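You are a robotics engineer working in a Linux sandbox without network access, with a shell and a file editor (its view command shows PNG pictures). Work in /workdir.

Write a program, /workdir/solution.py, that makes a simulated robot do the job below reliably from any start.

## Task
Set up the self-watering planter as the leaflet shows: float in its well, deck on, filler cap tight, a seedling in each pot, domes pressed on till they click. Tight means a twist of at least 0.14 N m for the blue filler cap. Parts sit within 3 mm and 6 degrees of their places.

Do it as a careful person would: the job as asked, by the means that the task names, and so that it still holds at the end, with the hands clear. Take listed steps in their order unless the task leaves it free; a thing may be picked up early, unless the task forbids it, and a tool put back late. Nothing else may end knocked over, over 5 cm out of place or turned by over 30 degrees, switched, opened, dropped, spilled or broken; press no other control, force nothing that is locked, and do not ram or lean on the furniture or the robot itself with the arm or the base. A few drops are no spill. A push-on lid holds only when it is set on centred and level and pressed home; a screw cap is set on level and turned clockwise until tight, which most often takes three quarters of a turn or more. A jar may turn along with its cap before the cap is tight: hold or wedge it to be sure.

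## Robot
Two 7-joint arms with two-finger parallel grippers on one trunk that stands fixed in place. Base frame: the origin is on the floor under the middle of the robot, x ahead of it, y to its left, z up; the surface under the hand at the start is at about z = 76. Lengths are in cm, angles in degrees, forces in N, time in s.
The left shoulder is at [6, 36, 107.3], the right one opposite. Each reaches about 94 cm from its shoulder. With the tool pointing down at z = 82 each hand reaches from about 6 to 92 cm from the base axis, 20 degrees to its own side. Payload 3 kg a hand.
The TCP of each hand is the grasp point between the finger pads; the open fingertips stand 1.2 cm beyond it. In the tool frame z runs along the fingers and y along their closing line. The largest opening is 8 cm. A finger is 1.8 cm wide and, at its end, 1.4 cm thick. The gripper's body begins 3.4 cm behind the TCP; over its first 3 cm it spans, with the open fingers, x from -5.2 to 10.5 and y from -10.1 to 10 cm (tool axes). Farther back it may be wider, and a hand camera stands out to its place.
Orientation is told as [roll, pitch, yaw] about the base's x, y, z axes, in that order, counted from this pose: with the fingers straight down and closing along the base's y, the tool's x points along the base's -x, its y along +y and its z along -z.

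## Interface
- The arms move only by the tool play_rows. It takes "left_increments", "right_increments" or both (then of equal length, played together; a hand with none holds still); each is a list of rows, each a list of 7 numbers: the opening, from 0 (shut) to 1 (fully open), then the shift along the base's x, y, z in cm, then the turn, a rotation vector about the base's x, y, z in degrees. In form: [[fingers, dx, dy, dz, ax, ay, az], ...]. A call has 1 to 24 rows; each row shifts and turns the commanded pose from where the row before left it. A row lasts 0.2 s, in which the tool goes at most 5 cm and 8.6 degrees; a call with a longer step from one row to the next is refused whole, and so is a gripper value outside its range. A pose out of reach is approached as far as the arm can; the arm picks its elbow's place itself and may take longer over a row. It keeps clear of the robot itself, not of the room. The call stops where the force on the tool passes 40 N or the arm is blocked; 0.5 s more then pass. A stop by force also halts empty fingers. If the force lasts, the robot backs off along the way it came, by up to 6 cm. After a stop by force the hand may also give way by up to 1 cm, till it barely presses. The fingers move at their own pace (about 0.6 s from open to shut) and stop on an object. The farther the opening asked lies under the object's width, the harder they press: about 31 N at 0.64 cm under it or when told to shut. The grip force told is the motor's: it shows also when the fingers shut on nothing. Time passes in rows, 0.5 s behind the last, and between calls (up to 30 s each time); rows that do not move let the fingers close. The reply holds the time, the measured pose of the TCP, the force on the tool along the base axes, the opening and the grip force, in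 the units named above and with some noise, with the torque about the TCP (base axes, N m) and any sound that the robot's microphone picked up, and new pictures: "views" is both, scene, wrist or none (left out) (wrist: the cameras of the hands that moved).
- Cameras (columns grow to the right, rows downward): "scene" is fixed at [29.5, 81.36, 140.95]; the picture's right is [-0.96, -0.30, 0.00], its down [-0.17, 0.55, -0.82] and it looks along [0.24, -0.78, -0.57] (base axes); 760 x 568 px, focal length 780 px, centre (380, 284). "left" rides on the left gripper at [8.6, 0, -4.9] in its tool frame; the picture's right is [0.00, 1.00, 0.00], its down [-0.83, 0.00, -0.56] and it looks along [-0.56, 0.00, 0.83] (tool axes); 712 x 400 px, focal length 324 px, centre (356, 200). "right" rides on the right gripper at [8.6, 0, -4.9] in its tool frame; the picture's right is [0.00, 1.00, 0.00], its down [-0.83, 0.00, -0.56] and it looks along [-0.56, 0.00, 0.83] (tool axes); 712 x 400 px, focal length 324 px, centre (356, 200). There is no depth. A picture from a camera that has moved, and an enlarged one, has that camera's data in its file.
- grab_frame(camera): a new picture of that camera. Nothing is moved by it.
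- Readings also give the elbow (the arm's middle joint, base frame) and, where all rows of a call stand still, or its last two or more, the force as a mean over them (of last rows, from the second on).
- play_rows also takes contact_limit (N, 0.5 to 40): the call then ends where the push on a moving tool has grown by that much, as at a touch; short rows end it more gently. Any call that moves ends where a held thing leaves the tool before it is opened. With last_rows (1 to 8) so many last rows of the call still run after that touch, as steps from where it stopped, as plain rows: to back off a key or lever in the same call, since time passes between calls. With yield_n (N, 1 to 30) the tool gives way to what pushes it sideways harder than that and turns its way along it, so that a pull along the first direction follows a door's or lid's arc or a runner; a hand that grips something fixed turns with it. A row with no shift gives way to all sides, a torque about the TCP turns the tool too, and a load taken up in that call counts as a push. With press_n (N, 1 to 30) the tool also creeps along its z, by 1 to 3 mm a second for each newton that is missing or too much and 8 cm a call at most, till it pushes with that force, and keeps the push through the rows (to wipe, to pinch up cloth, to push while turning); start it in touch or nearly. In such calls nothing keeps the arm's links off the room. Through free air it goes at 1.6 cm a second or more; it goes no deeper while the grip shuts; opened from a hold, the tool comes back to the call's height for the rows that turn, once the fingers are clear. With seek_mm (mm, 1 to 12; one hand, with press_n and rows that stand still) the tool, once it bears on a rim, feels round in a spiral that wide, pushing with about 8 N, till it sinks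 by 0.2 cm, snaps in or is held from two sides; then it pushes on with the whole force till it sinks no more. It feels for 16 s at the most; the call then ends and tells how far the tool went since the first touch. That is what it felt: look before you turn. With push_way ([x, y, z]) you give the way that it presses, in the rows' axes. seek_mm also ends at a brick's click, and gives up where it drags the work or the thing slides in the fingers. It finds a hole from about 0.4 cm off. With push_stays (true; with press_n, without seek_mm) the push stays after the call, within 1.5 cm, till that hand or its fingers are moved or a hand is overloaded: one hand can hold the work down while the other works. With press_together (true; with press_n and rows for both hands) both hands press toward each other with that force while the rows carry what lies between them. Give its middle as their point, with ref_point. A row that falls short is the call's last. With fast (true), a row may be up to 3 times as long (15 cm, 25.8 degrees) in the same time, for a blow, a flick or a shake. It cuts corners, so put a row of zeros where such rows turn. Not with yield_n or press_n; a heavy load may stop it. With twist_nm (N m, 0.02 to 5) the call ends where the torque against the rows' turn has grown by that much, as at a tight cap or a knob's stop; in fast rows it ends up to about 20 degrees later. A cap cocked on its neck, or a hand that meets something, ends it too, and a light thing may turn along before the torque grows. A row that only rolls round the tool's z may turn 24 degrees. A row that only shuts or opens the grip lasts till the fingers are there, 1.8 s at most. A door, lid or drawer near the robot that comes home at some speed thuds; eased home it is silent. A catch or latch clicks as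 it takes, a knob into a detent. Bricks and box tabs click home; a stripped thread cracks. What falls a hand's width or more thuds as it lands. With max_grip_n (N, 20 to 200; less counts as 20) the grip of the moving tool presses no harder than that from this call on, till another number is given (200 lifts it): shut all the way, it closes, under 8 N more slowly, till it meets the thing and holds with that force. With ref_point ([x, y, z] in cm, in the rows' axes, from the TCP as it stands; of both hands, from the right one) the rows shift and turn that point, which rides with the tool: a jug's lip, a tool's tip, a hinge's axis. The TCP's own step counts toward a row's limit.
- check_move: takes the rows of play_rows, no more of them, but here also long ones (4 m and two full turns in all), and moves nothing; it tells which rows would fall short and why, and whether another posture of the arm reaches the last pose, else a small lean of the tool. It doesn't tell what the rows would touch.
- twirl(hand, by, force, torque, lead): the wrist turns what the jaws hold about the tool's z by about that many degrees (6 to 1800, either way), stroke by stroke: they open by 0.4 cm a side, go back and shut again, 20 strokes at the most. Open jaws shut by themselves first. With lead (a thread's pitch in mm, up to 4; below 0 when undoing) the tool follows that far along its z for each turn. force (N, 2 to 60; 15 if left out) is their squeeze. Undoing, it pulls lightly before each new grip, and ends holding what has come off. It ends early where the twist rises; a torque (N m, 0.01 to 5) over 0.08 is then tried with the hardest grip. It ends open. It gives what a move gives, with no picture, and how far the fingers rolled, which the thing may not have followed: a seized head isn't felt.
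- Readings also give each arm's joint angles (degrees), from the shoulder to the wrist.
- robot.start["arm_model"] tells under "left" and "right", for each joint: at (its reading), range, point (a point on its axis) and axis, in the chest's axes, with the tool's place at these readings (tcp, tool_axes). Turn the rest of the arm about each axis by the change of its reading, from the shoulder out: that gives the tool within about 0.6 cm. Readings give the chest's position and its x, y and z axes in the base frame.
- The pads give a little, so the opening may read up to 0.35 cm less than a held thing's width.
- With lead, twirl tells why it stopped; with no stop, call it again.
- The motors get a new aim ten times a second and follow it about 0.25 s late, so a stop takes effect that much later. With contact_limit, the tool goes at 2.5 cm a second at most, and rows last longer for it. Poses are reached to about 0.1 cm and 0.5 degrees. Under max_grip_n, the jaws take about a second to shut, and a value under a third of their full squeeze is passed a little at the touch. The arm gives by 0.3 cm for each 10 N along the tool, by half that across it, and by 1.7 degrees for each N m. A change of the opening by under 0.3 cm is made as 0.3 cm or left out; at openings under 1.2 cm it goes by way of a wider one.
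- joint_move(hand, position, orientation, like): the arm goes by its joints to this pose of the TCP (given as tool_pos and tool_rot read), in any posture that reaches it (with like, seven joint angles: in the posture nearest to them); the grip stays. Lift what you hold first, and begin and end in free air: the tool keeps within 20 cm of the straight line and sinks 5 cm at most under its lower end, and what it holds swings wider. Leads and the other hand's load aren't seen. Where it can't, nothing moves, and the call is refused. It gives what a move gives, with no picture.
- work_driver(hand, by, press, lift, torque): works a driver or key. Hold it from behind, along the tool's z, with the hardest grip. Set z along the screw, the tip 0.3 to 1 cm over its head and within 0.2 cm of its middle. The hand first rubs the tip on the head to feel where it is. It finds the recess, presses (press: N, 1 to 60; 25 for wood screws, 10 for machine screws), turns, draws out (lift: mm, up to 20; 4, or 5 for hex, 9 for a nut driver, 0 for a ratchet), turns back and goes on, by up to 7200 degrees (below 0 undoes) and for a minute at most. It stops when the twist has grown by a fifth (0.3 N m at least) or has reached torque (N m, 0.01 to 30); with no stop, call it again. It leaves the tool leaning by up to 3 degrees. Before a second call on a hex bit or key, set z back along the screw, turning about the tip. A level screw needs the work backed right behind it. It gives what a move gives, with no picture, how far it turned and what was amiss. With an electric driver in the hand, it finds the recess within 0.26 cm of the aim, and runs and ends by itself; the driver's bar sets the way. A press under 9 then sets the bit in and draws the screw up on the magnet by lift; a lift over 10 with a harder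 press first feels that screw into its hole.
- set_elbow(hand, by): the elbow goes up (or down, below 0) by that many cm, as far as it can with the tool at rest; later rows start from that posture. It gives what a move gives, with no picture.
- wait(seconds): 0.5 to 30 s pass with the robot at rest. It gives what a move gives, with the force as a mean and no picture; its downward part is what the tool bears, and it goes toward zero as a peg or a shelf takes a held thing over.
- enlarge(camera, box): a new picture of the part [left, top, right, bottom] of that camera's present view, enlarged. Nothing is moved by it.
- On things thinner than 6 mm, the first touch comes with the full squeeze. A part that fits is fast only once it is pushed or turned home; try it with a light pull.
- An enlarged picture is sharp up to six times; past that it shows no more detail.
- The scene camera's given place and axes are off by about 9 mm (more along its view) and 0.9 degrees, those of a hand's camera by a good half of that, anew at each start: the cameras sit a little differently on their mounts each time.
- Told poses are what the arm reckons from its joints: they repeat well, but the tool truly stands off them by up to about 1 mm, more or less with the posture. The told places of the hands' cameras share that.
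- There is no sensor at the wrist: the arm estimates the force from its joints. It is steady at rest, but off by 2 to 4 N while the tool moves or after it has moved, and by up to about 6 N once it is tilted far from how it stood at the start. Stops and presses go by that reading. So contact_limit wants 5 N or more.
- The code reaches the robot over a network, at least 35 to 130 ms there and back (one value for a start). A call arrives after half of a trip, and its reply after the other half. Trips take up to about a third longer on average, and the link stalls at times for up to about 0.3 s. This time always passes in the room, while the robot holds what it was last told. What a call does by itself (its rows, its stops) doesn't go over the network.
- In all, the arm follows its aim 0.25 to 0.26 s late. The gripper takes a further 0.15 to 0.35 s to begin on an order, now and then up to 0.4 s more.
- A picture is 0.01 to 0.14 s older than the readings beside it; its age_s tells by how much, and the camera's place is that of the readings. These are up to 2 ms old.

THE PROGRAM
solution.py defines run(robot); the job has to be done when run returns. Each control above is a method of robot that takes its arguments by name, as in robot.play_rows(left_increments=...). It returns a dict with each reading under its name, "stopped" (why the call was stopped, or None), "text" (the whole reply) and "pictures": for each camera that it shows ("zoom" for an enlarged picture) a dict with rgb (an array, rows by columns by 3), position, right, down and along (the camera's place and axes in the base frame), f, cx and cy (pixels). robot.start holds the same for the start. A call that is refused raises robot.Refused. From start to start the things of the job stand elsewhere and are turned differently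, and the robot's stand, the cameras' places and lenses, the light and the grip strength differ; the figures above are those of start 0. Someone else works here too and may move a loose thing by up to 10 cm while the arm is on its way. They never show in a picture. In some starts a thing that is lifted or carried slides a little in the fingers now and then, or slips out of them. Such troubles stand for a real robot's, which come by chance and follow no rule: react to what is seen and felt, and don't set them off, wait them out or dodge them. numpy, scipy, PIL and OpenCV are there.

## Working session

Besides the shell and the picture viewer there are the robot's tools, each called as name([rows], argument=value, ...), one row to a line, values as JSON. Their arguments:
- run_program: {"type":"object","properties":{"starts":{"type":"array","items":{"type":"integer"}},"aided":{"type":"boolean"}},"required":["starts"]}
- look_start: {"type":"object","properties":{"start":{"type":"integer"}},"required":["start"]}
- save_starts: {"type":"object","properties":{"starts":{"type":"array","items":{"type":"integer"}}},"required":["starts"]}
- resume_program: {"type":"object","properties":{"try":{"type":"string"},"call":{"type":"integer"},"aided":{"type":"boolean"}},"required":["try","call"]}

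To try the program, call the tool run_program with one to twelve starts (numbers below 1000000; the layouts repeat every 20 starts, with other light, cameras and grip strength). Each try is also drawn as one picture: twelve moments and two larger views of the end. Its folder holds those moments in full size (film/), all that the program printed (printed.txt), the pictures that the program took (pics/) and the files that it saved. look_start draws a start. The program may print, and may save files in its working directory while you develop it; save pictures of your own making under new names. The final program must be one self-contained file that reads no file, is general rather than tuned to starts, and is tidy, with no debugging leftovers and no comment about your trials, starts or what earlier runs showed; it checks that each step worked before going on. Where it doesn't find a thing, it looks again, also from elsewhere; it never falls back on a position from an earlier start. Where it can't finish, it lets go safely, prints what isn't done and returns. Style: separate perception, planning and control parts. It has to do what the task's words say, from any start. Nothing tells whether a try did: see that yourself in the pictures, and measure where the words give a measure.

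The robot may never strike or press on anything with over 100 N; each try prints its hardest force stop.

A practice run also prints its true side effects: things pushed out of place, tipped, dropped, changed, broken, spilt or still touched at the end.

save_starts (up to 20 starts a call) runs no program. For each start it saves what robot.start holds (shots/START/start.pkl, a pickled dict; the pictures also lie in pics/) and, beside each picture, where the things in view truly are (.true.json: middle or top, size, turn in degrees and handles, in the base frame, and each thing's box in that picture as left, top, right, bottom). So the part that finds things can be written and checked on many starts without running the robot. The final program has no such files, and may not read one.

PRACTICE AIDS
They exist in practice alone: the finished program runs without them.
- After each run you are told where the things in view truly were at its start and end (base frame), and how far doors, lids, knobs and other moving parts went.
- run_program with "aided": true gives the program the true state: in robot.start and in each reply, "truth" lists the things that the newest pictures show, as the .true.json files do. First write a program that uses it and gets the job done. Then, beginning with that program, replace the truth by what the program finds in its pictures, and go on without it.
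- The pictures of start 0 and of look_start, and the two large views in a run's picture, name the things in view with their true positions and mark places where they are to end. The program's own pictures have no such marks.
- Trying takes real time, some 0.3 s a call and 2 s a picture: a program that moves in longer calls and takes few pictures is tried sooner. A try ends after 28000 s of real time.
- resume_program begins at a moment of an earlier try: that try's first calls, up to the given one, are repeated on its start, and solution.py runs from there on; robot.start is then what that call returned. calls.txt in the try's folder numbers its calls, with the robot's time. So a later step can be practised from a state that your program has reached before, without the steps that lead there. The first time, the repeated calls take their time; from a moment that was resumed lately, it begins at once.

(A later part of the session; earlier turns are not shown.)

```bash
cd /workdir && ls && wc -l src/*.py && cat build.sh && ls runs | tail -20
```

```text
build.sh
dev
mont.py
par.sh
pics
runs
sheet.py
shots
solution.py
src
start0
summ.py
summ.txt
v
   144 src/00_geometry.py
   318 src/10_parts.py
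   220 src/20_views.py
    83 src/22_fit.py
   210 src/24_search.py
    58 src/26_clutter.py
   199 src/30_world.py
    87 src/40_kinematics.py
    57 src/42_hand.py
   207 src/44_planner.py
   138 src/60_arm.py
   153 src/62_mover.py
   144 src/64_handler.py
   176 src/70_job.py
  2194 total
#!/bin/bash
cd /workdir && cat src/[0-9]*.py "$@" > solution.py
022_start18
022_start19
022_start2
022_start4
023_start13
023_start18
023_start19
023_start2
023_start21
023_start27
023_start34
023_start4
024_start13
024_start25
024_start27
024_start29
024_start34
024_start35
024_start36
024_start46
```

```bash
cd /workdir && cat src/00_geometry.py src/10_parts.py src/20_views.py
```

```text
"""Set up the self-watering planter: float, deck, filler cap, pots, seedlings, domes.

Parts of this file, in order: geometry, part models, perception, planning, control, the job.
Lengths are in cm, angles in degrees, forces in N, all in the robot's base frame unless said otherwise.
"""
import itertools
import re
from contextlib import contextmanager
from functools import partial

import cv2
import numpy as np
from scipy import ndimage
from scipy.linalg import block_diag
from scipy.spatial.transform import Rotation

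# ======================================================================================================
# Geometry
# ======================================================================================================

EX, EY, EZ = np.eye(3)
TOOL_DOWN = np.diag([-1.0, 1.0, -1.0])
HANDS = ("left", "right")
SIDE = {"left": 1, "right": -1}


def norm(v, axis=-1):
    return np.linalg.norm(v, axis=axis)


def unit(v):
    v = np.asarray(v, float)
    return v / np.maximum(norm(v), 1e-9)[..., None]


def wrap(angle):
    return (angle + 180.0) % 360.0 - 180.0


def turn(vector):
    """Rotation matrix (or matrices) of a rotation vector in degrees."""
    return Rotation.from_rotvec(np.array(vector, float), degrees=True).as_matrix()


def turn_vector(matrix):
    return Rotation.from_matrix(matrix).as_rotvec(degrees=True)


def angle_between(a, b):
    return np.degrees(np.arccos(np.clip(np.sum(unit(a) * unit(b), axis=-1), -1, 1)))


def swing(a, b):
    """The shortest rotation vector that takes direction a to direction b."""
    axis = np.cross(a, b) + 1e-9 * EX
    return unit(axis) * angle_between(a, b)[..., None]


def tool_rotation(yaw, lean=0.0):
    """Tool pointing down, turned by yaw; a positive lean lowers the camera's side."""
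    return turn(yaw * EZ) @ turn(-lean * EY) @ TOOL_DOWN


def grid(*axes):
    return np.stack(np.meshgrid(*axes, indexing="ij"), axis=-1).reshape(-1, len(axes)).astype(float)


def span(half, step):
    """Evenly spaced values around zero."""
    n = int(round(half / step))
    return np.arange(-n, n + 1) * step


def box_distance(points, low, high):
    d = np.maximum(np.asarray(low, np.float32) - points, points - np.asarray(high, np.float32))
    return norm(np.maximum(d, 0)) + np.minimum(d.max(axis=-1), 0)


class Pose:
    """A place p and a rotation R, whose columns are the frame's axes."""

    def __init__(self, p=(0, 0, 0), R=None):
        self.p = np.array(p, float)
        self.R = np.eye(3) if R is None else np.array(R, float)

    def __matmul__(self, other):
        return Pose(self.p + self.R @ other.p, self.R @ other.R)

    def inverse(self):
        return Pose(-self.R.T @ self.p, self.R.T)

    def rigid(self):
        """Rid of rounding errors, which would grow where poses are worked out of one another again and again."""
        return Pose(self.p, turn(turn_vector(self.R)))

    def to_world(self, points):
        return np.asarray(points) @ self.R.T + self.p

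    def to_local(self, points):
        return (np.asarray(points) - self.p) @ self.R

    def shifted(self, by):
        return Pose(self.p + by, self.R)

    def along(self, distance):
        """Shifted along its own z."""
        return self.shifted(distance * self.axis)

    def aligned(self, axis):
        """Turned the shortest way till its z has that direction."""
        return Pose(self.p, turn(swing(self.axis, axis)) @ self.R)

    def off(self, other):
        """The distance and the angle to another pose."""
        return norm(self.p - other.p), norm(turn_vector(self.R @ other.R.T))

    def at_height(self, z):
        return Pose([self.p[0], self.p[1], z], self.R)

    @property
    def axis(self):
        return self.R[:, 2]

    @property
    def tilt(self):
        return float(angle_between(self.axis, EZ))

    @property
    def yaw(self):
        return float(np.degrees(np.arctan2(self.R[1, 0], self.R[0, 0])))


class Trouble(Exception):
    """A step went wrong in a way that a new look and a new try may mend."""


class Lost(Trouble):
    """A thing isn't where it was thought to be."""

    def __init__(self, thing, message):
        super().__init__(message)
        self.thing = thing


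# ======================================================================================================
# Part models: each in its own frame, z up, with the origin in the middle of its foot
# ======================================================================================================

def circle(radius, z, x=0.0, gap=0.35):
    """Points along a level circle, and its direction at each."""
    a = np.linspace(0, 2 * np.pi, max(10, int(2 * np.pi * radius / gap)), endpoint=False)
    return np.c_[x + radius * np.cos(a), radius * np.sin(a), z + 0 * a], np.c_[-np.sin(a), np.cos(a), 0 * a]


def line(a, b, gap=0.35):
    a, b = np.array(a, float), np.array(b, float)
    n = max(2, int(norm(b - a) / gap))
    return a + ((np.arange(n) + 0.5) / n)[:, None] * (b - a), np.tile(unit(b - a), (n, 1))


def rectangle(x, y, z, gap=0.7):
    corners = [(x, y, z), (-x, y, z), (-x, -y, z), (x, -y, z)]
    return joined(line(corners[i - 1], corners[i], gap) for i in range(4))


def joined(curves):
    return tuple(np.vstack(part) for part in zip(*curves))


def box_skin(low, high, gap):
    """Points over the faces of a box."""
    points = grid(*(np.linspace(a, b, int(np.ceil((b - a) / gap)) + 1) for a, b in zip(low, high)))
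    return points[box_distance(points, low, high) > -1e-3]


class Shape:
    """A box. Other shapes tell their own solid, edges and colours."""

    round = False

    def __init__(self, name, low, high):
        self.name, self.low, self.high = name, np.array(low, float), np.array(high, float)
        self.middle, self.height = (self.low + self.high) / 2, self.high[2]
        self.skin = box_skin(low, high, max(1.0, max(self.high - self.low) / 16))
        self.edges = rectangle(high[0], high[1], high[2])
        self.patches = []

    def distance(self, points):
        """Signed distance to the room that the thing takes up."""
        return box_distance(points, self.low, self.high)

    def opaque(self, points):
        return self.distance(points) < -0.03

    def curves(self, eye):
        return self.edges

    def hides(self, points, eye):
        """Which of the points the thing covers for that eye."""
        way = eye - points + 1e-9
        a, b = (self.low - points) / way, (self.high - points) / way
        enter, leave = np.minimum(a, b).max(axis=1).clip(0), np.maximum(a, b).min(axis=1).clip(max=1)
        hit = enter < leave
        along = enter[hit, None] + (leave - enter)[hit, None] * np.linspace(0.1, 0.99, 20) ** 1.6
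        hit[hit] = self.opaque(points[hit, None] + along[..., None] * way[hit, None]).any(axis=1)
        return hit

    def outline(self, eye):
        """The points and directions of the edges that show from there."""
        points, tangents = self.curves(eye)
        shown = ~self.hides(points, eye)
        return points[shown], tangents[shown]


class Turned(Shape):
    """A body of revolution, given by (radius, height) pairs."""

    round = True
    CELL, MARGIN = 0.025, 4.0

    def __init__(self, name, profile, rims, walls, patches, solid=None):
        self.radius, height = np.max(profile, axis=0)
        super().__init__(name, (-self.radius, -self.radius, 0), (self.radius, self.radius, height))
        inside = self.section(profile)
        self.distances = self.CELL * (ndimage.distance_transform_edt(~inside) - ndimage.distance_transform_edt(inside))
        self.solid = ndimage.binary_erosion(self.section(solid or profile), iterations=2, border_value=1)
        self.walls = walls
        self.edges = joined(circle(r, z) for r, z in rims)
        self.patches = [(colour, joined(circle(r, z, gap=0.8) for r, z in rings)[0]) for colour, rings in patches]
        steps = [np.linspace(a, b, int(norm(np.subtract(b, a)) / 0.9) + 2) for a, b in zip(profile, profile[1:])]
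        self.skin = joined(circle(r, z, gap=0.7) for r, z in np.unique(np.vstack(steps), axis=0) if r > 0)[0]

    def section(self, profile):
        size = np.array([self.height + 2 * self.MARGIN, self.radius + self.MARGIN]) / self.CELL
        corners = np.rint((np.array(profile) + [0, self.MARGIN]) / self.CELL).astype(np.int32)
        return cv2.fillPoly(np.zeros(size.astype(int), np.uint8), [corners], 1) > 0

    def look_up(self, table, points):
        row = np.rint((points[..., 2] + self.MARGIN) / self.CELL).astype(int)
        column = np.rint(np.hypot(points[..., 0], points[..., 1]) / self.CELL).astype(int)
        return table[row.clip(0, table.shape[0] - 1), column.clip(0, table.shape[1] - 1)]

    def distance(self, points):
        return np.maximum(self.look_up(self.distances, points), super().distance(points))

    def opaque(self, points):
        return self.look_up(self.solid, points)

    def curves(self, eye):
        curves = [self.edges]
        for (r0, z0), (r1, z1) in self.walls:
            grazing = (r0 + (r1 - r0) / (z1 - z0) * (eye[2] - z0)) / max(np.hypot(eye[0], eye[1]), 1e-6)
            if abs(grazing) < 0.97:
                for a in np.arctan2(eye[1], eye[0]) + np.arccos(grazing) * np.array([1, -1]):
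                    out = np.array([np.cos(a), np.sin(a), 0])
                    curves.append(line(r0 * out + z0 * EZ, r1 * out + z1 * EZ))
        return joined(curves)


class Cap(Turned):
    """Its top edge is rounded and shows where the sight line grazes it; on the near side, the knurl's end shows."""

    def curves(self, eye):
        core, along = circle(1.42, 1.3, gap=0.25)
        out, normal = np.cross(along, EZ), unit(np.cross(eye - core, along))
        normal *= np.sign(np.sum(normal * (out + EZ), axis=1, keepdims=True))
        near_side = np.sum((eye - core) * out, axis=1, keepdims=True) > 0.2
        return joined([super().curves(eye), (core + np.where(near_side, 0.19 * out - 0.09 * EZ, 0.2 * normal), along)])


class Trough(Shape):
    """An open box with rounded edges, a ledge for the deck along each long wall, and the float's well."""

    HALF, WALL, HEIGHT, FLOOR, ROUNDING = (13.49, 3.7), 0.47, 5.8, 0.4, 0.16
    LEDGE_Y, LEDGE_Z = 2.8, 5.27
    WELL_X, WELL_OUTER, WELL_INNER, WELL_TOP = 10.4, 1.26, 0.91, 3.41

    def __init__(self):
        (x, y), top = self.HALF, self.HEIGHT
        super().__init__("trough", (-x, -y, 0), (x, y, top))
        self.edges = joined([*(line((-12.5, at, self.LEDGE_Z), (12.5, at, self.LEDGE_Z), 1.2) for at in (-self.LEDGE_Y, self.LEDGE_Y)),
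                             *(circle(r, self.WELL_TOP, self.WELL_X, 0.25) for r in (self.WELL_OUTER, self.WELL_INNER))])
        self.patches = [("white", grid(span(12, 2), (-3, 0, 3), (top,))),
                        ("not white", rectangle(x + 3.5, y + 4, 2.0, 3.0)[0])]

    def curves(self, eye):
        """A rounded edge shows sharply only where the sight line grazes it."""
        curves, r = [self.edges], self.ROUNDING
        for (out, along, half, length), side in itertools.product(((EX, EY, *self.HALF), (EY, EX, *self.HALF[::-1])), (1, -1)):
            for inset, z, facing, up in ((r, self.HEIGHT - r, 1, 1), (self.WALL - r, self.HEIGHT - r, -1, 1), (r, r + 0.07, 1, -1)):
                axis = side * (half - inset) * out + z * EZ
                normal = unit(np.cross(eye - axis, along))
                normal = normal * np.sign(normal[2] * up)
                if (normal @ out) * side * facing > -0.05:
                    point, reach = axis + r * normal, (length - 0.6) * along
                    curves.append(line(point - reach, point + reach, 0.03 * length + 0.2))
        return joined(curves)

    def opaque(self, points):
        return self.distance(points) < -0.09

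    def distance(self, points):
        x, y = np.subtract(self.HALF, self.WALL)
        hollow = np.minimum(box_distance(points, (-x, -y, self.LEDGE_Z), (x, y, 99)),
                            box_distance(points, (-x, -self.LEDGE_Y, self.FLOOR), (x, self.LEDGE_Y, 99)))
        walls = np.maximum(super().distance(points), -hollow)
        out = np.hypot(points[..., 0] - self.WELL_X, points[..., 1])
        well = np.maximum(np.maximum(out - self.WELL_OUTER, self.WELL_INNER - out), points[..., 2] - self.WELL_TOP)
        return np.minimum(walls, np.maximum(well, -points[..., 2]))


class Deck(Shape):
    HALF, THICKNESS = (12.9, 3.1), 0.5
    HOLES_X, HOLE = (-8.8, -2.4, 4.0), 2.1
    NECK_X, NECK_OUTER, NECK_INNER, NECK_TOP = 10.4, 1.28, 0.94, 2.12

    def __init__(self):
        (x, y), top = self.HALF, self.THICKNESS
        super().__init__("deck", (-x, -y, 0), (x, y, self.NECK_TOP))
        self.skin = np.vstack([box_skin((-x, -y, 0), (x, y, top), 1.3),
                               circle(self.NECK_OUTER, self.NECK_TOP, self.NECK_X)[0]])
        self.edges = joined([rectangle(x, y, top), *(circle(self.HOLE, top, hole) for hole in self.HOLES_X),
                             circle(self.NECK_OUTER, self.NECK_TOP, self.NECK_X, 0.25),
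                             circle(self.NECK_INNER, self.NECK_TOP, self.NECK_X, 0.25)])
        face = grid(span(12, 1.5), span(2.6, 1.3), (top,))
        self.patches = [("green", face[self.distance(face) < 0.05]),
                        ("not green", rectangle(x + 1.5, y + 1.5, top, 2.5)[0]),
                        ("not green", joined(circle(0.8, top, hole) for hole in self.HOLES_X)[0])]

    def distance(self, points):
        x, y = self.HALF
        plate = box_distance(points, (-x, -y, 0), (x, y, self.THICKNESS))
        holes = np.min([np.hypot(points[..., 0] - hole, points[..., 1]) for hole in self.HOLES_X], axis=0)
        out = np.hypot(points[..., 0] - self.NECK_X, points[..., 1])
        neck = np.maximum(out - self.NECK_OUTER, abs(points[..., 2] - self.NECK_TOP / 2) - self.NECK_TOP / 2)
        return np.maximum(np.minimum(plate, neck), np.maximum(self.HOLE - holes, self.NECK_INNER - out))


class Board(Shape):
    HALF, THICKNESS, RIM = (30.0, 10.0), 1.1, 0.22

    def __init__(self):
        (x, y), top = self.HALF, self.THICKNESS
        super().__init__("work board", (-x, -y, 0), (x, y, top))
        self.edges = rectangle(x - self.RIM, y - self.RIM, top)
        inside, around = rectangle(x - 1.2, y - 1.2, top, 3.0)[0], rectangle(x + 1.2, y + 1.2, top, 3.0)[0]
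        self.patches = [("grey blue", inside), ("not wood", inside), ("not grey blue", around)]


class Leaflet(Shape):
    """A sheet that leans back on a prop: its foot along x at -y, its top edge at RIDGE_Y."""

    HALF, HEIGHT, RIDGE_Y = (21.0, 9.65), 26.5, 5.4

    def __init__(self):
        (x, y), top = self.HALF, self.HEIGHT
        super().__init__("leaflet", (-x, -y, 0), (x, y, top))
        corners = [(x, -y, 0), (-x, -y, 0), (-x, self.RIDGE_Y, top), (x, self.RIDGE_Y, top)]
        self.edges = joined(line(corners[i - 1], corners[i], 1.0) for i in range(4))
        face = grid(span(19, 3.8), np.linspace(0.04, 0.8, 8))
        around = np.vstack([grid((-23, 23), np.linspace(0.04, 0.8, 8)), grid(span(19, 2.4), (-0.08,))])
< truncated lines 362-391 >
....3, 6.6), (0, 6.6)],
              solid=[(0, 0), (1.3, 0), (1.65, 3.5), (1.65, 4.5), (0.1, 4.5), (0.1, 5.8), (1, 5.9), (1, 6.4), (0, 6.4)],
              rims=[(1.3, 0.14), (1.65, 4.49)],
              walls=[((1.3, 0), (1.65, 3.5)), ((1.65, 3.5), (1.65, 4.5))],
              patches=[("soil", [(0.9, 0.5), (1.1, 2.0), (1.2, 3.5)]), ("leaf", [(0.3, 6.1)])])
DOME = Turned("dome",
              profile=[(2.15, 0), (2.41, 0), (2.41, 0.5), (2.34, 3.0), (1.7, 3.9), (0.5, 4.45), (0.5, 4.7), (0, 4.7),
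                       (0, 4.3), (1.6, 3.8), (2.15, 2.9)],
              solid=[(2.15, 0), (2.41, 0), (2.41, 0.5), (2.15, 0.5)],
              rims=[(2.14, 0), (2.42, 0), (2.42, 0.5), (2.14, 0.5), (0.5, 4.62)],
              walls=[((2.35, 1.2), (2.35, 2.9))],
              patches=[("white line", [(2.25, 0.25)]), ("white line", [(0.1, 4.6)])])


class Thing:
    """One thing on the table, where it was last seen, and how well its edges and all of it met the pictures."""

    def __init__(self, shape, pose):
        self.shape, self.pose = shape, pose
        self.match = self.score = 0.0

    @property
    def name(self):
        return self.shape.name

    @property
    def certainty(self):
        """For a thing that was expected here: good edges will do, as shadow and glare upset colours."""
        return max(self.score, self.match - 0.08)

    @property
    def middle(self):
        return self.pose.to_world(self.shape.middle)

    @property
    def skin(self):
        return self.pose.to_world(self.shape.skin)

    def distance(self, points):
        return self.shape.distance(self.pose.to_local(points))

    def outline(self, eye):
        points, tangents = self.shape.outline(self.pose.to_local(eye))
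        return self.pose.to_world(points), tangents @ self.pose.R.T

    def move_to(self, pose):
        """Takes a new pose; a round thing keeps its turn about its axis, which can't be seen."""
        self.pose = Pose(pose.p, self.pose.R).aligned(pose.axis) if self.shape.round else pose

    def hides(self, points, eye):
        return self.shape.hides(self.pose.to_local(points), self.pose.to_local(eye))


class Assembly(Shape):
    """The planter as far as it is built, in the frame of its trough. Only the plainest parts lend it their edges."""

    def __init__(self, things):
        super().__init__("planter", TROUGH.low, TROUGH.high)
        self.parts = [Thing(thing.shape, things[0].pose.inverse() @ thing.pose) for thing in things]
        top = max(self.parts, key=lambda part: part.shape is DECK)
        self.patches = [(colour, top.pose.to_world(points)) for colour, points in top.shape.patches[:2]]

    def outline(self, eye):
        curves = []
        for part in self.parts:
            if part.shape in (TROUGH, DECK, POT):
                points, tangents = part.outline(eye)
                hidden = np.any([other.hides(points, eye) & (other is not part) for other in self.parts], axis=0)
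                curves.append((points[~hidden], tangents[~hidden]))
        return joined(curves)


# ======================================================================================================
# Perception: pictures
# ======================================================================================================

FINGER = Shape("finger", (-1.3, -0.1, -0.9), (1.3, 1.9, 1.5))
FINGER_ROOT = Shape("finger", (-1.5, 0.0, -4.0), (1.5, 3.2, -0.5))

# Ranges of the measures in View.hues, which are logarithms: ratios of the channels, and the brightness.
COLOURS = {
    "pale": dict(warm=(-0.4, 0.4), purple=(-0.2, 0.2), light=(4.6, 9)),
    "grey blue": dict(warm=(-0.3, -0.03), purple=(-0.17, 0.1), light=(4.2, 9)),
    "white": dict(warm=(-0.02, 0.35), purple=(-0.17, 0.15), light=(4.5, 9)),
    "wood": dict(warm=(0.45, 1.7), purple=(-0.45, -0.06), light=(4.1, 9)),
    "blue": dict(red=(-9, -0.14), blue=(0.14, 9)),
    "green": dict(red=(-9, -0.12), blue=(-0.55, -0.04), purple=(-9, -0.22)),
    "leaf": dict(red=(-9, -0.12), blue=(-9, -0.5)),
    "red": dict(red=(0.36, 9), crimson=(0.3, 9)),
    "clay": dict(red=(0.38, 1.0), purple=(0.0, 0.6), light=(3.2, 9)),
    "soil": dict(red=(0.0, 0.52), blue=(-0.55, 0.05), light=(0, 4.05)),
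}
BOARD_COLOUR = np.array([5.06, 5.18, 5.22], np.float32)


def ramp(x, low, high):
    return np.clip((x - low) / (high - low), 0, 1)


class Camera:
    """What is learned about one hand's camera: how it truly sits on its mount, and its colour cast."""

    def __init__(self):
        self.mount = Pose()
        self.cast = np.zeros(3, np.float32)

    def balance(self, view):
        """Takes the cast from the work board, which is the bluest of the pale surfaces."""
        pale = view.colour("pale", 1) > 0.9
        if pale.sum() > 500:
            logs = np.log(view.smooth(1)[pale] + 6)
            warm = logs[:, 0] - logs[:, 2]
            self.cast = np.median(logs[warm <= np.percentile(warm, 25)], axis=0) - BOARD_COLOUR
        view.maps.clear()


class View:
    """One picture of a hand's camera, and the measurements that are made in it."""

    DIRECTIONS = 8

    def __init__(self, camera, picture, tool, opening):
        axes = np.c_[picture["right"], picture["down"], picture["along"]]
        self.camera, self.tool = camera, tool
        self.told = Pose(picture["position"], Rotation.from_matrix(axes).as_matrix())
        self.f, self.centre = picture["f"], np.array([picture["cx"], picture["cy"]]) - 0.5
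        self.rgb = np.asarray(picture["rgb"], np.uint8)[..., :3]
        self.size = np.array(self.rgb.shape[1::-1])
        self.fingers = [Thing(shape, tool @ Pose(side * opening / 2 * EY, np.diag([side, side, 1])))
                        for side in (1, -1) for shape in (FINGER, FINGER_ROOT)]
        self.maps = {}

    @property
    def eye(self):
        return self.remembered(self.camera.mount, lambda: self.told @ self.camera.mount)

    def pixels(self, seen):
        """Pixels of points that are given in the camera's frame."""
        return self.f * seen[..., :2] / np.maximum(seen[..., 2:], 0.1) + self.centre

    def project(self, points):
        return self.pixels(self.eye.to_local(points))

    def scale(self, point):
        """Pixels to the centimetre at that point."""
        return self.f / max(self.eye.to_local(point)[2], 1.0)

    def shows(self, points, others=()):
        """Which points lie in the picture and are not covered by the fingers or by other things."""
        pixels, eye = self.project(points), self.eye.p
        shown = np.all((pixels > 3) & (pixels < self.size - 4), axis=-1)
        column, row = pixels[shown].astype(int).T
        by_fingers = not self.clear_of(self.fingers, 0)[row, column].all()
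        for other in (*(self.fingers if by_fingers else ()), *others):
            if shown.any():
                shown[shown] = ~other.hides(points[shown], eye)
        return shown

    def outline(self, thing, others=()):
        """The thing's edge points that show, with their pixels and the edges' normals in the picture."""
        points, tangents = thing.outline(self.eye.p)
        shown = self.shows(points, [other for other in others if other is not thing])
        if thing.shape.round:
            column, row = (self.project(points[shown]) / 4).astype(int).T
            shown[shown] = self.colour("leaf", 2)[row, column] < 0.15
        points, pixels = points[shown], self.project(points[shown])
        along = unit(self.project(points + 0.01 * tangents[shown]) - pixels)
        return points, pixels, np.c_[-along[:, 1], along[:, 0]]

    def remembered(self, key, make):
        if key not in self.maps:
            self.maps[key] = make()
        return self.maps[key]

    def smooth(self, level):
        """The picture, halved that many times."""
        if level == 0:
            return self.remembered(0, lambda: cv2.GaussianBlur(self.rgb.astype(np.float32), (0, 0), 0.7))
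        return self.remembered(level, lambda: cv2.pyrDown(self.smooth(level - 1)))

    def edges_near(self, pixels, normals, reach):
        """How far along each normal the likeliest edge lies, within reach pixels, and whether there is one."""
        level = int(np.clip(np.log2(reach / 3), 0, 3))
        reach = reach / 2 ** level
        steps = span(reach + 1, 0.5)
        along = np.c_[normals[:, 1], -normals[:, 0]]
        taps = []
        for aside in (-1.5, 0, 1.5):
            at = np.float32(pixels[:, None] / 2 ** level + steps[:, None] * normals[:, None] + aside * along[:, None])
            taps.append(cv2.remap(self.smooth(level), at, None, cv2.INTER_LINEAR, borderMode=cv2.BORDER_REPLICATE))
        colours = sum(taps) / 3
        slope = norm(colours[:, 2:] - colours[:, :-2])
        before, here, after = slope[:, :-2], slope[:, 1:-1], slope[:, 2:]
        contrast = here / (norm(colours[:, 2:-2]) + 20)
        straight = here > 0.6 * norm(taps[2] - taps[0])[:, 2:-2]
        peak = (here >= after) & (here > before) & (contrast > 0.02) & (here > np.clip(np.percentile(slope, 35), 1.2, 2.5)) & straight
        merit = peak * np.sqrt(contrast.clip(max=0.3)) * np.exp(-(steps[2:-2] / reach) ** 2)
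        best = np.arange(len(pixels)), merit.argmax(axis=1)
        between = 0.25 * (before - after)[best] / np.minimum((before - 2 * here + after)[best], -1e-6)
        return (steps[2:-2][best[1]] + between) * 2 ** level, merit[best] > 0

    def edge_map(self, level):
        """For each pixel and direction, how near a clear edge of that direction lies (0 to 255)."""
        def make():
            picture = self.smooth(level)
            dx, dy = (cv2.Sobel(picture, -1, *order) / (norm(picture)[..., None] + 25) / 8 for order in ((1, 0), (0, 1)))
            strongest = np.argmax(dx ** 2 + dy ** 2, axis=2)[..., None]
            dx, dy = (np.take_along_axis(d, strongest, 2)[..., 0] for d in (dx, dy))
            ridge = cv2.Canny(np.int16(dx * 1e4), np.int16(dy * 1e4), 100, 150, L2gradient=True) > 0
            power = dx ** 2 + dy ** 2
            clear, angle = ridge * power / (power + 0.025 ** 2), np.arctan2(dy, dx)
            layers = []
            for k in range(self.DIRECTIONS):
                layer = np.uint8(255 * clear * (4 * np.cos(2 * (angle - k * np.pi / self.DIRECTIONS)) - 2.5).clip(0, 1))
                wider = [np.uint8(share * cv2.dilate(layer, cv2.getStructuringElement(cv2.MORPH_ELLIPSE, (n, n))))
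                         for n, share in ((3, 0.85), (5, 0.45))]
                layers.append(np.maximum.reduce([layer, *wider]))
            return np.stack(layers, axis=-1)
        return self.remembered(("edges", level), make)

    def cells(self, points, shifts, level):
        """Rows and columns, at that level, of the points under each of the shifts, and which lie in the picture."""
        eye = self.eye
        x, y, z = np.float32(eye.to_local(points)).T[:, None] + np.float32(shifts @ eye.R).T[..., None]
        near = np.float32(self.f / 2 ** level) / np.maximum(z, 1)
        row, column = ((c * near + np.float32(o / 2 ** level + 0.5)).astype(np.int32) for c, o in zip((y, x), self.centre[::-1]))
        rows, columns = self.smooth(level).shape[:2]
        inside = (row >= 0) & (row < rows) & (column >= 0) & (column < columns)
        return row * inside, column * inside, inside

    def level_for(self, point, tolerance):
        return int(np.clip(np.rint(np.log2(tolerance * self.scale(point) / 1.5)), 0, 4))

    def edge_scores(self, thing, shifts, tolerance, others=(), most=90):
        """How well the thing's edges meet the picture's under each shift, and the number of points tried."""
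        points, _, normals = self.outline(thing, others)
        every = len(points) // most + 1
        level = self.level_for(thing.middle, tolerance)
        direction = np.rint(np.arctan2(normals[::every, 1], normals[::every, 0]) / np.pi * self.DIRECTIONS).astype(int)
        row, column, inside = self.cells(points[::every], shifts, level)
        met = self.edge_map(level)[row, column, direction % self.DIRECTIONS] * inside
        return met.sum(axis=1) * (every / 255), len(points)

    def hues(self):
        unclipped = ramp(self.smooth(0).min(axis=2, keepdims=True), 240, 215)
        r, g, b = np.moveaxis(np.log(self.smooth(0) + 6) - self.camera.cast * unclipped, 2, 0)
        return dict(red=r - g, blue=b - g, warm=r - b, purple=r + b - 2 * g, crimson=r + 1.5 * b - 2.5 * g,
                    light=g, whiteness=np.minimum(r, b))

    def colour(self, name, level, scale=8.0):
        """How much each pixel looks like that colour, from 0 to 1; a line is judged at scale pixels to the cm."""
        if name.startswith("not "):
            return 1 - self.colour(name[4:], level, scale)
        width = 2 * int(0.6 * 1.3 ** np.rint(np.log(scale) / np.log(1.3))) + 1 if name == "white line" else 0

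        def pyramid():
            hues = self.hues()
            if width:
                ridge = cv2.morphologyEx(hues["whiteness"], cv2.MORPH_TOPHAT, np.ones((width, width), np.uint8))
                likeness = cv2.dilate(ramp(ridge, 0.08, 0.22) * ramp(abs(hues["warm"]), 0.6, 0.4), np.ones((3, 3)))
            else:
                margins = [np.minimum(hues[measure] - low, high - hues[measure]) / (0.15 if measure == "light" else 0.04)
                           for measure, (low, high) in COLOURS[name].items()]
                likeness = np.prod(ramp(np.array(margins), -1, 1), axis=0)
            levels = itertools.accumulate(range(3), lambda picture, _: cv2.pyrDown(picture), initial=likeness)
            return [np.uint8(255 * picture + 0.5) for picture in levels]
        return self.remembered((name, width), pyramid)[level] * np.float32(1 / 255)

    def colour_scores(self, thing, shifts, tolerance):
        """For each of the thing's colour patches and each shift: the summed likeness, and the share in view."""
        level = max(self.level_for(thing.middle, tolerance) - 1, 0)
        scores = []
        for name, points in thing.shape.patches:
            row, column, inside = self.cells(thing.pose.to_world(points), shifts, level)
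            inside &= self.clear_of(self.fingers, level)[row, column]
            likeness = self.colour(name, level, self.scale(thing.middle))[row, column]
            scores.append([(likeness * inside).mean(axis=1), inside.mean(axis=1)])
        return np.array(scores)

    def clear_of(self, things, level):
        """The pixels on which none of those things shows."""
        def make():
            mask = np.ones(self.smooth(level).shape[:2], np.uint8)
            for thing in things:
                seen = self.eye.to_local(thing.skin)
                corners = self.pixels(seen[seen[:, 2] > 1]) / 2 ** level
                if len(corners):
                    cv2.fillConvexPoly(mask, cv2.convexHull(np.int32(np.rint(corners))), 0)
            return mask > 0
        return self.remembered((level, *(thing.pose for thing in things)), make)
```

```bash
cd /workdir && cat src/22_fit.py src/24_search.py
```

```text
# ======================================================================================================
# Perception: exact places, by fitting the models' edges to the pictures
# ======================================================================================================

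class Belief:
    """Where a thing is expected before it is measured: spreads in cm and degrees along the given axes."""

    def __init__(self, pose, shift=1.0, tilt=10.0, axes=np.eye(3)):
        self.pose = pose
        self.weights = np.kron(np.eye(2), axes.T) / np.r_[np.ones(3) * shift, np.ones(3) * tilt][:, None]

    def error(self, pose):
        return np.r_[pose.p - self.pose.p, turn_vector(pose.R @ self.pose.R.T)]


class Fit:
    """Moves things, and cameras on their mounts, till the things' edges lie on those in the pictures."""

    VIEW_SPREAD = 0.04

    def __init__(self, things, views, others=(), beliefs=None, cameras=(), shifts=None):
        self.things, self.views, self.others, self.cameras = list(things), views, others, list(cameras)
        self.beliefs = beliefs or [Belief(thing.pose) for thing in things]
        self.shifts = np.zeros((len(views), 3)) if shifts is None else np.array(shifts)
        self.first_shift = 6 * (len(self.things) + len(self.cameras))

    def run(self, *reaches):
        for reach in reaches:
            self.step(reach)
        return self

    def measurements(self, reach):
        """Edge offsets in pixels, their slopes by all unknowns, and how far they were sought."""
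        for (i, thing), (j, view) in itertools.product(enumerate(self.things), enumerate(self.views)):
            points, _, normals = view.outline(thing, self.others)
            if len(points) < 5:
                continue
            eye, sought = view.eye, max(reach * view.scale(thing.middle), 1.5)
            seen = eye.to_local(points + self.shifts[j])
            offsets, found = view.edges_near(view.pixels(seen), normals, sought)
            slope = view.f / seen[:, 2:] * np.c_[normals, -np.sum(normals * seen[:, :2], axis=1) / seen[:, 2]]
            by_place = slope @ eye.R.T
            J = np.zeros((len(points), self.first_shift + self.shifts.size))
            J[:, 6 * i:6 * i + 6] = np.c_[by_place, np.radians(np.cross(points - thing.pose.p, by_place))]
            J[:, self.first_shift + 3 * j:][:, :3] = by_place
            if view.camera in self.cameras:
                k = 6 * (len(self.things) + self.cameras.index(view.camera))
                J[:, k:k + 6] = -np.c_[slope, np.radians(np.cross(seen, slope))]
            yield offsets[found], J[found], np.full(found.sum(), sought)

    def step(self, reach):
        found = list(self.measurements(reach))
        if not found:
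            return
        offsets, J, sought = (np.concatenate(part) for part in zip(*found))
        beliefs = self.beliefs + [Belief(Pose(), 0.7, 0.7)] * len(self.cameras)
        poses = [thing.pose for thing in self.things] + [camera.mount for camera in self.cameras]
        stiffness = block_diag(*(b.weights.T @ b.weights for b in beliefs), np.eye(self.shifts.size) / self.VIEW_SPREAD ** 2)
        error = np.concatenate([b.error(pose) for b, pose in zip(beliefs, poses)] + [self.shifts.ravel()])
        change = np.zeros(J.shape[1])
        for _ in range(4):
            weights = 1 / ((0.3 * sought) ** 2 + (offsets - J @ change) ** 2)
            weighted = J.T * weights
            change = np.linalg.solve(weighted @ J + stiffness, weighted @ offsets - stiffness @ error)
        changes = change[:self.first_shift].reshape(-1, 6)
        for thing, by in zip(self.things, changes):
            thing.pose = Pose(thing.pose.p + by[:3], turn(by[3:]) @ thing.pose.R)
        for camera, by in zip(self.cameras, changes[len(self.things):]):
            camera.mount = camera.mount @ Pose(by[:3], turn(by[3:]))
        self.shifts += change[self.first_shift:].reshape(-1, 3)

    def support(self, within=0.06):
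        """The share of the edge points in view that have an edge of the picture right beside them."""
        hits = total = 0
        for thing, (view, shift) in itertools.product(self.things, zip(self.views, self.shifts)):
            points, _, normals = view.outline(thing, self.others)
            if len(points):
                near = max(within * view.scale(thing.middle), 0.8)
                offsets, found = view.edges_near(view.project(points + shift), normals, 2 * near)
                hits, total = hits + np.sum(found & (abs(offsets) < near)), total + len(points)
        return hits / (total + 10)


# ======================================================================================================
# Perception: finding things, by trying the ways in which they can rest
# ======================================================================================================

TABLE_Z, PAD = 76.0, 0.3
SURE, LIKELY = 0.72, 0.46


def axis_rotations(step):
    """Rotations that point a round thing's axis in all directions, about that many degrees apart."""
    rotations = []
    for tilt in np.linspace(0, 180, int(round(180 / step)) + 1):
        for way in np.linspace(0, 360, max(1, int(round(360 / step * np.sin(np.radians(tilt))))), endpoint=False):
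            rotations.append(turn(way * EZ) @ turn(tilt * EY))
    return rotations


def level_rotations(yaws):
    return list(turn(np.outer(yaws, EZ)))


class Ground:
    """The height of the table, or of the given things on it, all over the place of work."""

    CELL, LOW, HIGH = 0.25, np.array([10.0, -80.0]), np.array([120.0, 80.0])

    def __init__(self, things=(), height=TABLE_Z):
        self.heights = np.full(((self.HIGH - self.LOW) / self.CELL).astype(int), height, np.float32)
        for thing in things:
            shape = thing.shape
            inside = grid(*(np.linspace(a + 0.05, b - 0.05, int((b - a) / 0.2) + 1) for a, b in zip(shape.low, shape.high)))
            points = thing.pose.to_world(inside[shape.distance(inside) < 0.05])
            np.maximum.at(self.heights, self.cells(points), points[:, 2] + 0.05)

    def cells(self, points):
        index = ((points[..., :2] - self.LOW) / self.CELL).astype(int).clip(0, np.array(self.heights.shape) - 1)
        return index[..., 0], index[..., 1]

    def under(self, points):
        return self.heights[self.cells(points)]

    def rest(self, shape, R, spots):
        """The origins of the shape, so turned, when it is let down with its middle over each spot."""
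        skin = (shape.skin - shape.middle) @ R.T
        skin = skin[skin[:, 2] < skin[:, 2].min() + 2.5]
        skin = skin[::len(skin) // 60 + 1]
        z = (self.under(spots[:, None] + 0.93 * skin[:, :2]) - skin[:, 2]).max(axis=1)
        return np.c_[spots, z] - R @ shape.middle


class Search:
    """Looks for one kind of thing in some pictures."""

    def __init__(self, shape, views, ground, others=()):
        self.shape, self.views, self.ground, self.others = shape, views, ground, list(others)

    def scores(self, R, places, tolerance, others=()):
        """Colour and edge scores, from 0 to 1, of the shape at each place."""
        thing = Thing(self.shape, Pose(places[len(places) // 2], R))
        shifts = places - thing.pose.p
        likeness, shown = sum(view.colour_scores(thing, shifts, tolerance) for view in self.views).swapaxes(0, 1)
        colour = np.prod(0.05 + 0.95 * likeness / (shown + 0.1), axis=0)
        if tolerance > 1:
            return colour, colour
        met, tried = zip(*(view.edge_scores(thing, shifts, tolerance, others) for view in self.views))
        return colour, sum(met) / (sum(tried) + 15)

    def scan(self, rotations, centre, half, tolerance):
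        """The best resting pose for each rotation, near that centre, with its score; the best come first."""
        spots = grid(span(half, tolerance), span(half, tolerance)) + centre[:2]
        found = []
        for R in rotations:
            places = self.ground.rest(self.shape, R, spots)
            colour, edges = self.scores(R, places, tolerance)
            score = colour ** 0.3 * edges ** 0.7
            found.append((score.max(), Pose(places[score.argmax()], R)))
        return sorted(found, key=lambda entry: -entry[0])

    def fitted(self, belief, reach=0.45):
        """The thing, fitted to the edges from that belief, with its match and score from 0 to 1."""
        thing = Thing(self.shape, belief.pose)
        near = [other for other in self.others if other.distance(thing.middle) < 12 + norm(self.shape.high)]
        fit = Fit([thing], self.views, near, [belief]).run(*np.geomspace(reach, 0.12, 4))
        colour, edges = self.scores(thing.pose.R, thing.pose.p[None], 0.15, near)
        thing.match = float(np.sqrt(edges[0] * fit.support()))
        thing.score = float(colour[0] ** 0.2 * thing.match ** 0.8)
        return thing

    def polish(self, pose, tilt, height=0.2):
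        return self.fitted(Belief(pose, (1, 1, height), (tilt, tilt, 10)))

    def nudged(self, poses, shifts, tolerance):
        """Of those poses, each under each of the shifts, the one whose edges meet the pictures' best."""
        found = []
        for pose in poses:
            colour, edges = self.scores(pose.R, pose.p + shifts, tolerance, self.others)
            score = colour ** 0.2 * edges ** 0.8
            found.append((score.max(), pose.shifted(shifts[score.argmax()])))
        return max(found, key=lambda entry: entry[0])[1]

    def near(self, pose, tilt, half=0.9, height=0.08):
        """The thing close to that pose, at about the same height."""
        starts = pose, self.nudged([pose], grid(span(half, 0.15), span(half, 0.15), (0,)), 0.15)
        return max((self.polish(start, tilt, height) for start in starts), key=lambda thing: thing.certainty)

    def held(self, pose, tool):
        """The thing between the fingers: as expected, or slid and turned about their closing line.

        One picture tells depth poorly, so the thing counts as unmoved unless it shows beside its place.
        """
        def fitted(start, shift, turned, axes=tool.R):
            return self.fitted(Belief(start, shift, (0.1, turned, 0.1 if self.shape.round else 2), axes))

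        sight = tool.to_local(pose.to_world(self.shape.middle)) - tool.to_local(self.views[0].eye.p)
        axes = tool.R @ turn(np.degrees(np.arctan2(sight[0], sight[2])) * EY)
        thing = fitted(pose, (0.1, 0.05, 0.004), 0.1, axes) if self.shape.round else fitted(pose, 0.1, 0.1)
        slid, turned = fitted(pose, (0.15, 0.05, 0.1), 0.1), fitted(pose, (0.15, 0.05, 0.1), 4.0)
        if abs((thing.pose.p - pose.p) @ axes[:, 0]) > 0.2 or slid.match > thing.match + 0.1:
            thing = slid
        if turned.match > slid.match + 0.04 and angle_between(turned.pose.axis, pose.axis) > 2.5:
            thing = turned
        if thing.match < 0.75:
            pivot = tool.along(PAD)
            poses = [pivot @ Pose(R=turn(by * EY)) @ pivot.inverse() @ pose for by in span(40, 4)]
            start = self.nudged(poses, grid(span(1.4, 0.2), (0,), span(1.4, 0.2)) @ tool.R.T, 0.2)
            far = fitted(start, (0.15, 0.05, 0.1), 4.0)
            if far.match > max(thing.match + 0.08, slid.match + 0.08, 0.55):
                return far
        return thing

    def best(self, poses, *tilts):
        return max((self.polish(pose, tilt) for pose in poses for tilt in tilts), key=lambda thing: thing.score)

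    def long_thing(self, centre, half, tilts=(0.3,)):
        """The best place for a long thing that stands about level, anywhere near that centre."""
        quarters, rotations = centre[:2] + half / 2 * grid((-1, 1), (-1, 1)), level_rotations(np.arange(0, 360, 10))
        found = [entry for quarter in quarters for entry in self.scan(rotations, quarter, half / 2, 2.0)[:4]]
        for count, yaws, reach, tolerance in ((16, span(7.5, 2.5), 2.4, 0.6), (4, span(2, 1), 0.9, 0.3)):
            found = [self.scan(level_rotations(pose.yaw + yaws), pose.to_world(self.shape.middle), reach, tolerance)[0]
                     for _, pose in found[:count]]
            found.sort(key=lambda entry: -entry[0])
        pose = self.best([pose for _, pose in found[:3]], *tilts).pose
        variants = [Pose(R=turn(180 * EZ)), Pose(), Pose(0.45 * EY), Pose(-0.45 * EY)]
        level = Pose(self.ground.rest(self.shape, turn(pose.yaw * EZ), pose.to_world(self.shape.middle)[None, :2])[0],
                     turn(pose.yaw * EZ))
        return self.best([start @ variant for start in (pose, level) for variant in variants], max(tilts))

    def round_thing(self, centre, half=2.4, again=True):
        """The best pose for a round part near that centre: standing, or else in any way that it can lie."""
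        standing = self.polish(self.scan([np.eye(3)], centre, half, 0.3)[0][1], 4)
        if standing.pose.tilt < 6:
            upright = self.polish(Pose(self.ground.rest(self.shape, np.eye(3), standing.middle[None, :2])[0]), 0.03, 0.08)
            standing = upright if upright.score > standing.score - 0.06 else standing
        if standing.score > SURE and standing.pose.tilt < 1:
            return standing
        lying = self.best([pose for _, pose in self.scan(axis_rotations(18)[1:], centre, half, 0.4)[:5]], 12)
        thing = lying if lying.score > standing.score + (0.02 if lying.pose.tilt > 7 else 0.08) else standing
        if again and thing.score > 0.3 and abs(thing.middle - centre)[:2].max() > half - 0.5:
            return max(thing, self.round_thing(thing.middle, half, False), key=lambda thing: thing.score)
        return thing

    def spots(self, low, high, count):
        """The places where the shape's own colours gather in all pictures, the clearest first."""
        xy = grid(np.arange(low[0], high[0], 0.8), np.arange(low[1], high[1], 0.8))
        points = np.vstack([np.c_[xy, self.ground.under(xy) + z] for z in np.linspace(0.9, self.shape.height - 0.9, 3)])
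        name = self.shape.patches[0][0]
        white = [other for other in self.others if other.shape in (TROUGH, LEAFLET) and name == "white line"]
        total, seen = np.zeros(len(points)), np.zeros(len(points))
        for view in self.views:
            level = 1 + int(view.f > 500)
            clear = view.clear_of(view.fingers + white, level)
            scale = view.f * max(-view.eye.axis[2], 0.5) / max(view.eye.p[2] - TABLE_Z - 2, 10)
            blur = max(0.6 * self.shape.radius * scale / 2 ** level, 1)
            here, around = (cv2.GaussianBlur(view.colour(name, level, scale) * clear, (0, 0), n * blur) for n in (1, 3))
            votes = (here - around).clip(0) * (1 - around) ** 4
            row, column, inside = view.cells(points, np.zeros((1, 3)), level)
            inside &= clear[row, column]
            total += (np.log(votes[row, column] + 0.02) * inside)[0]
            seen += inside[0]
        votes = np.exp((total + np.log(0.02)) / (seen + 1))
        for other in self.others:
            votes[other.distance(points) < (1.5 if other.shape is LEAFLET else 0.3)] = 0
        found = []
        while len(found) < count and votes.max() > 0.03:
            found.append(points[votes.argmax()])
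            votes[norm((points - found[-1])[:, :2]) < 3.2] = 0
        return found


def calibrate(things, views, others):
    """Finds how the cameras sit on their mounts, from things that many of their pictures show."""
    def aligned(view, half):
        shifts = grid(span(half, 0.2), span(half, 0.2), span(half, 0.6)) @ view.eye.R.T
        return shifts[np.argmax(sum(view.edge_scores(thing, shifts, 0.2, others, 200)[0] for thing in things))]

    views = [view for view in views if sum(len(view.outline(thing, others)[0]) for thing in things) > 130 * len(things)]
    fit = Fit(things, views, others, [Belief(thing.pose, (0.5, 0.5, 0.15), (0.5, 0.5, 3)) for thing in things], {view.camera for view in views})
    for half in (1.3, 0.6):
        fit.shifts = np.array([aligned(view, half) for view in views]).reshape(-1, 3)
        fit.run(0.3)
    return fit.run(0.25, 0.2, 0.15, 0.1, 0.1).support()


def clearest_views(views, point, others, count):
    """Those of the pictures that show the surroundings of that point best."""
    around = point + grid((-1.5, 1.5), (-1.5, 1.5), (0, 1.5))
    merits = [view.shows(around, others).mean() ** 2 * min(view.scale(point), 30) ** 0.5 for view in views]
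    return [views[i] for i in np.argsort(merits)[::-1][:count] if merits[i] > 0.5]
```

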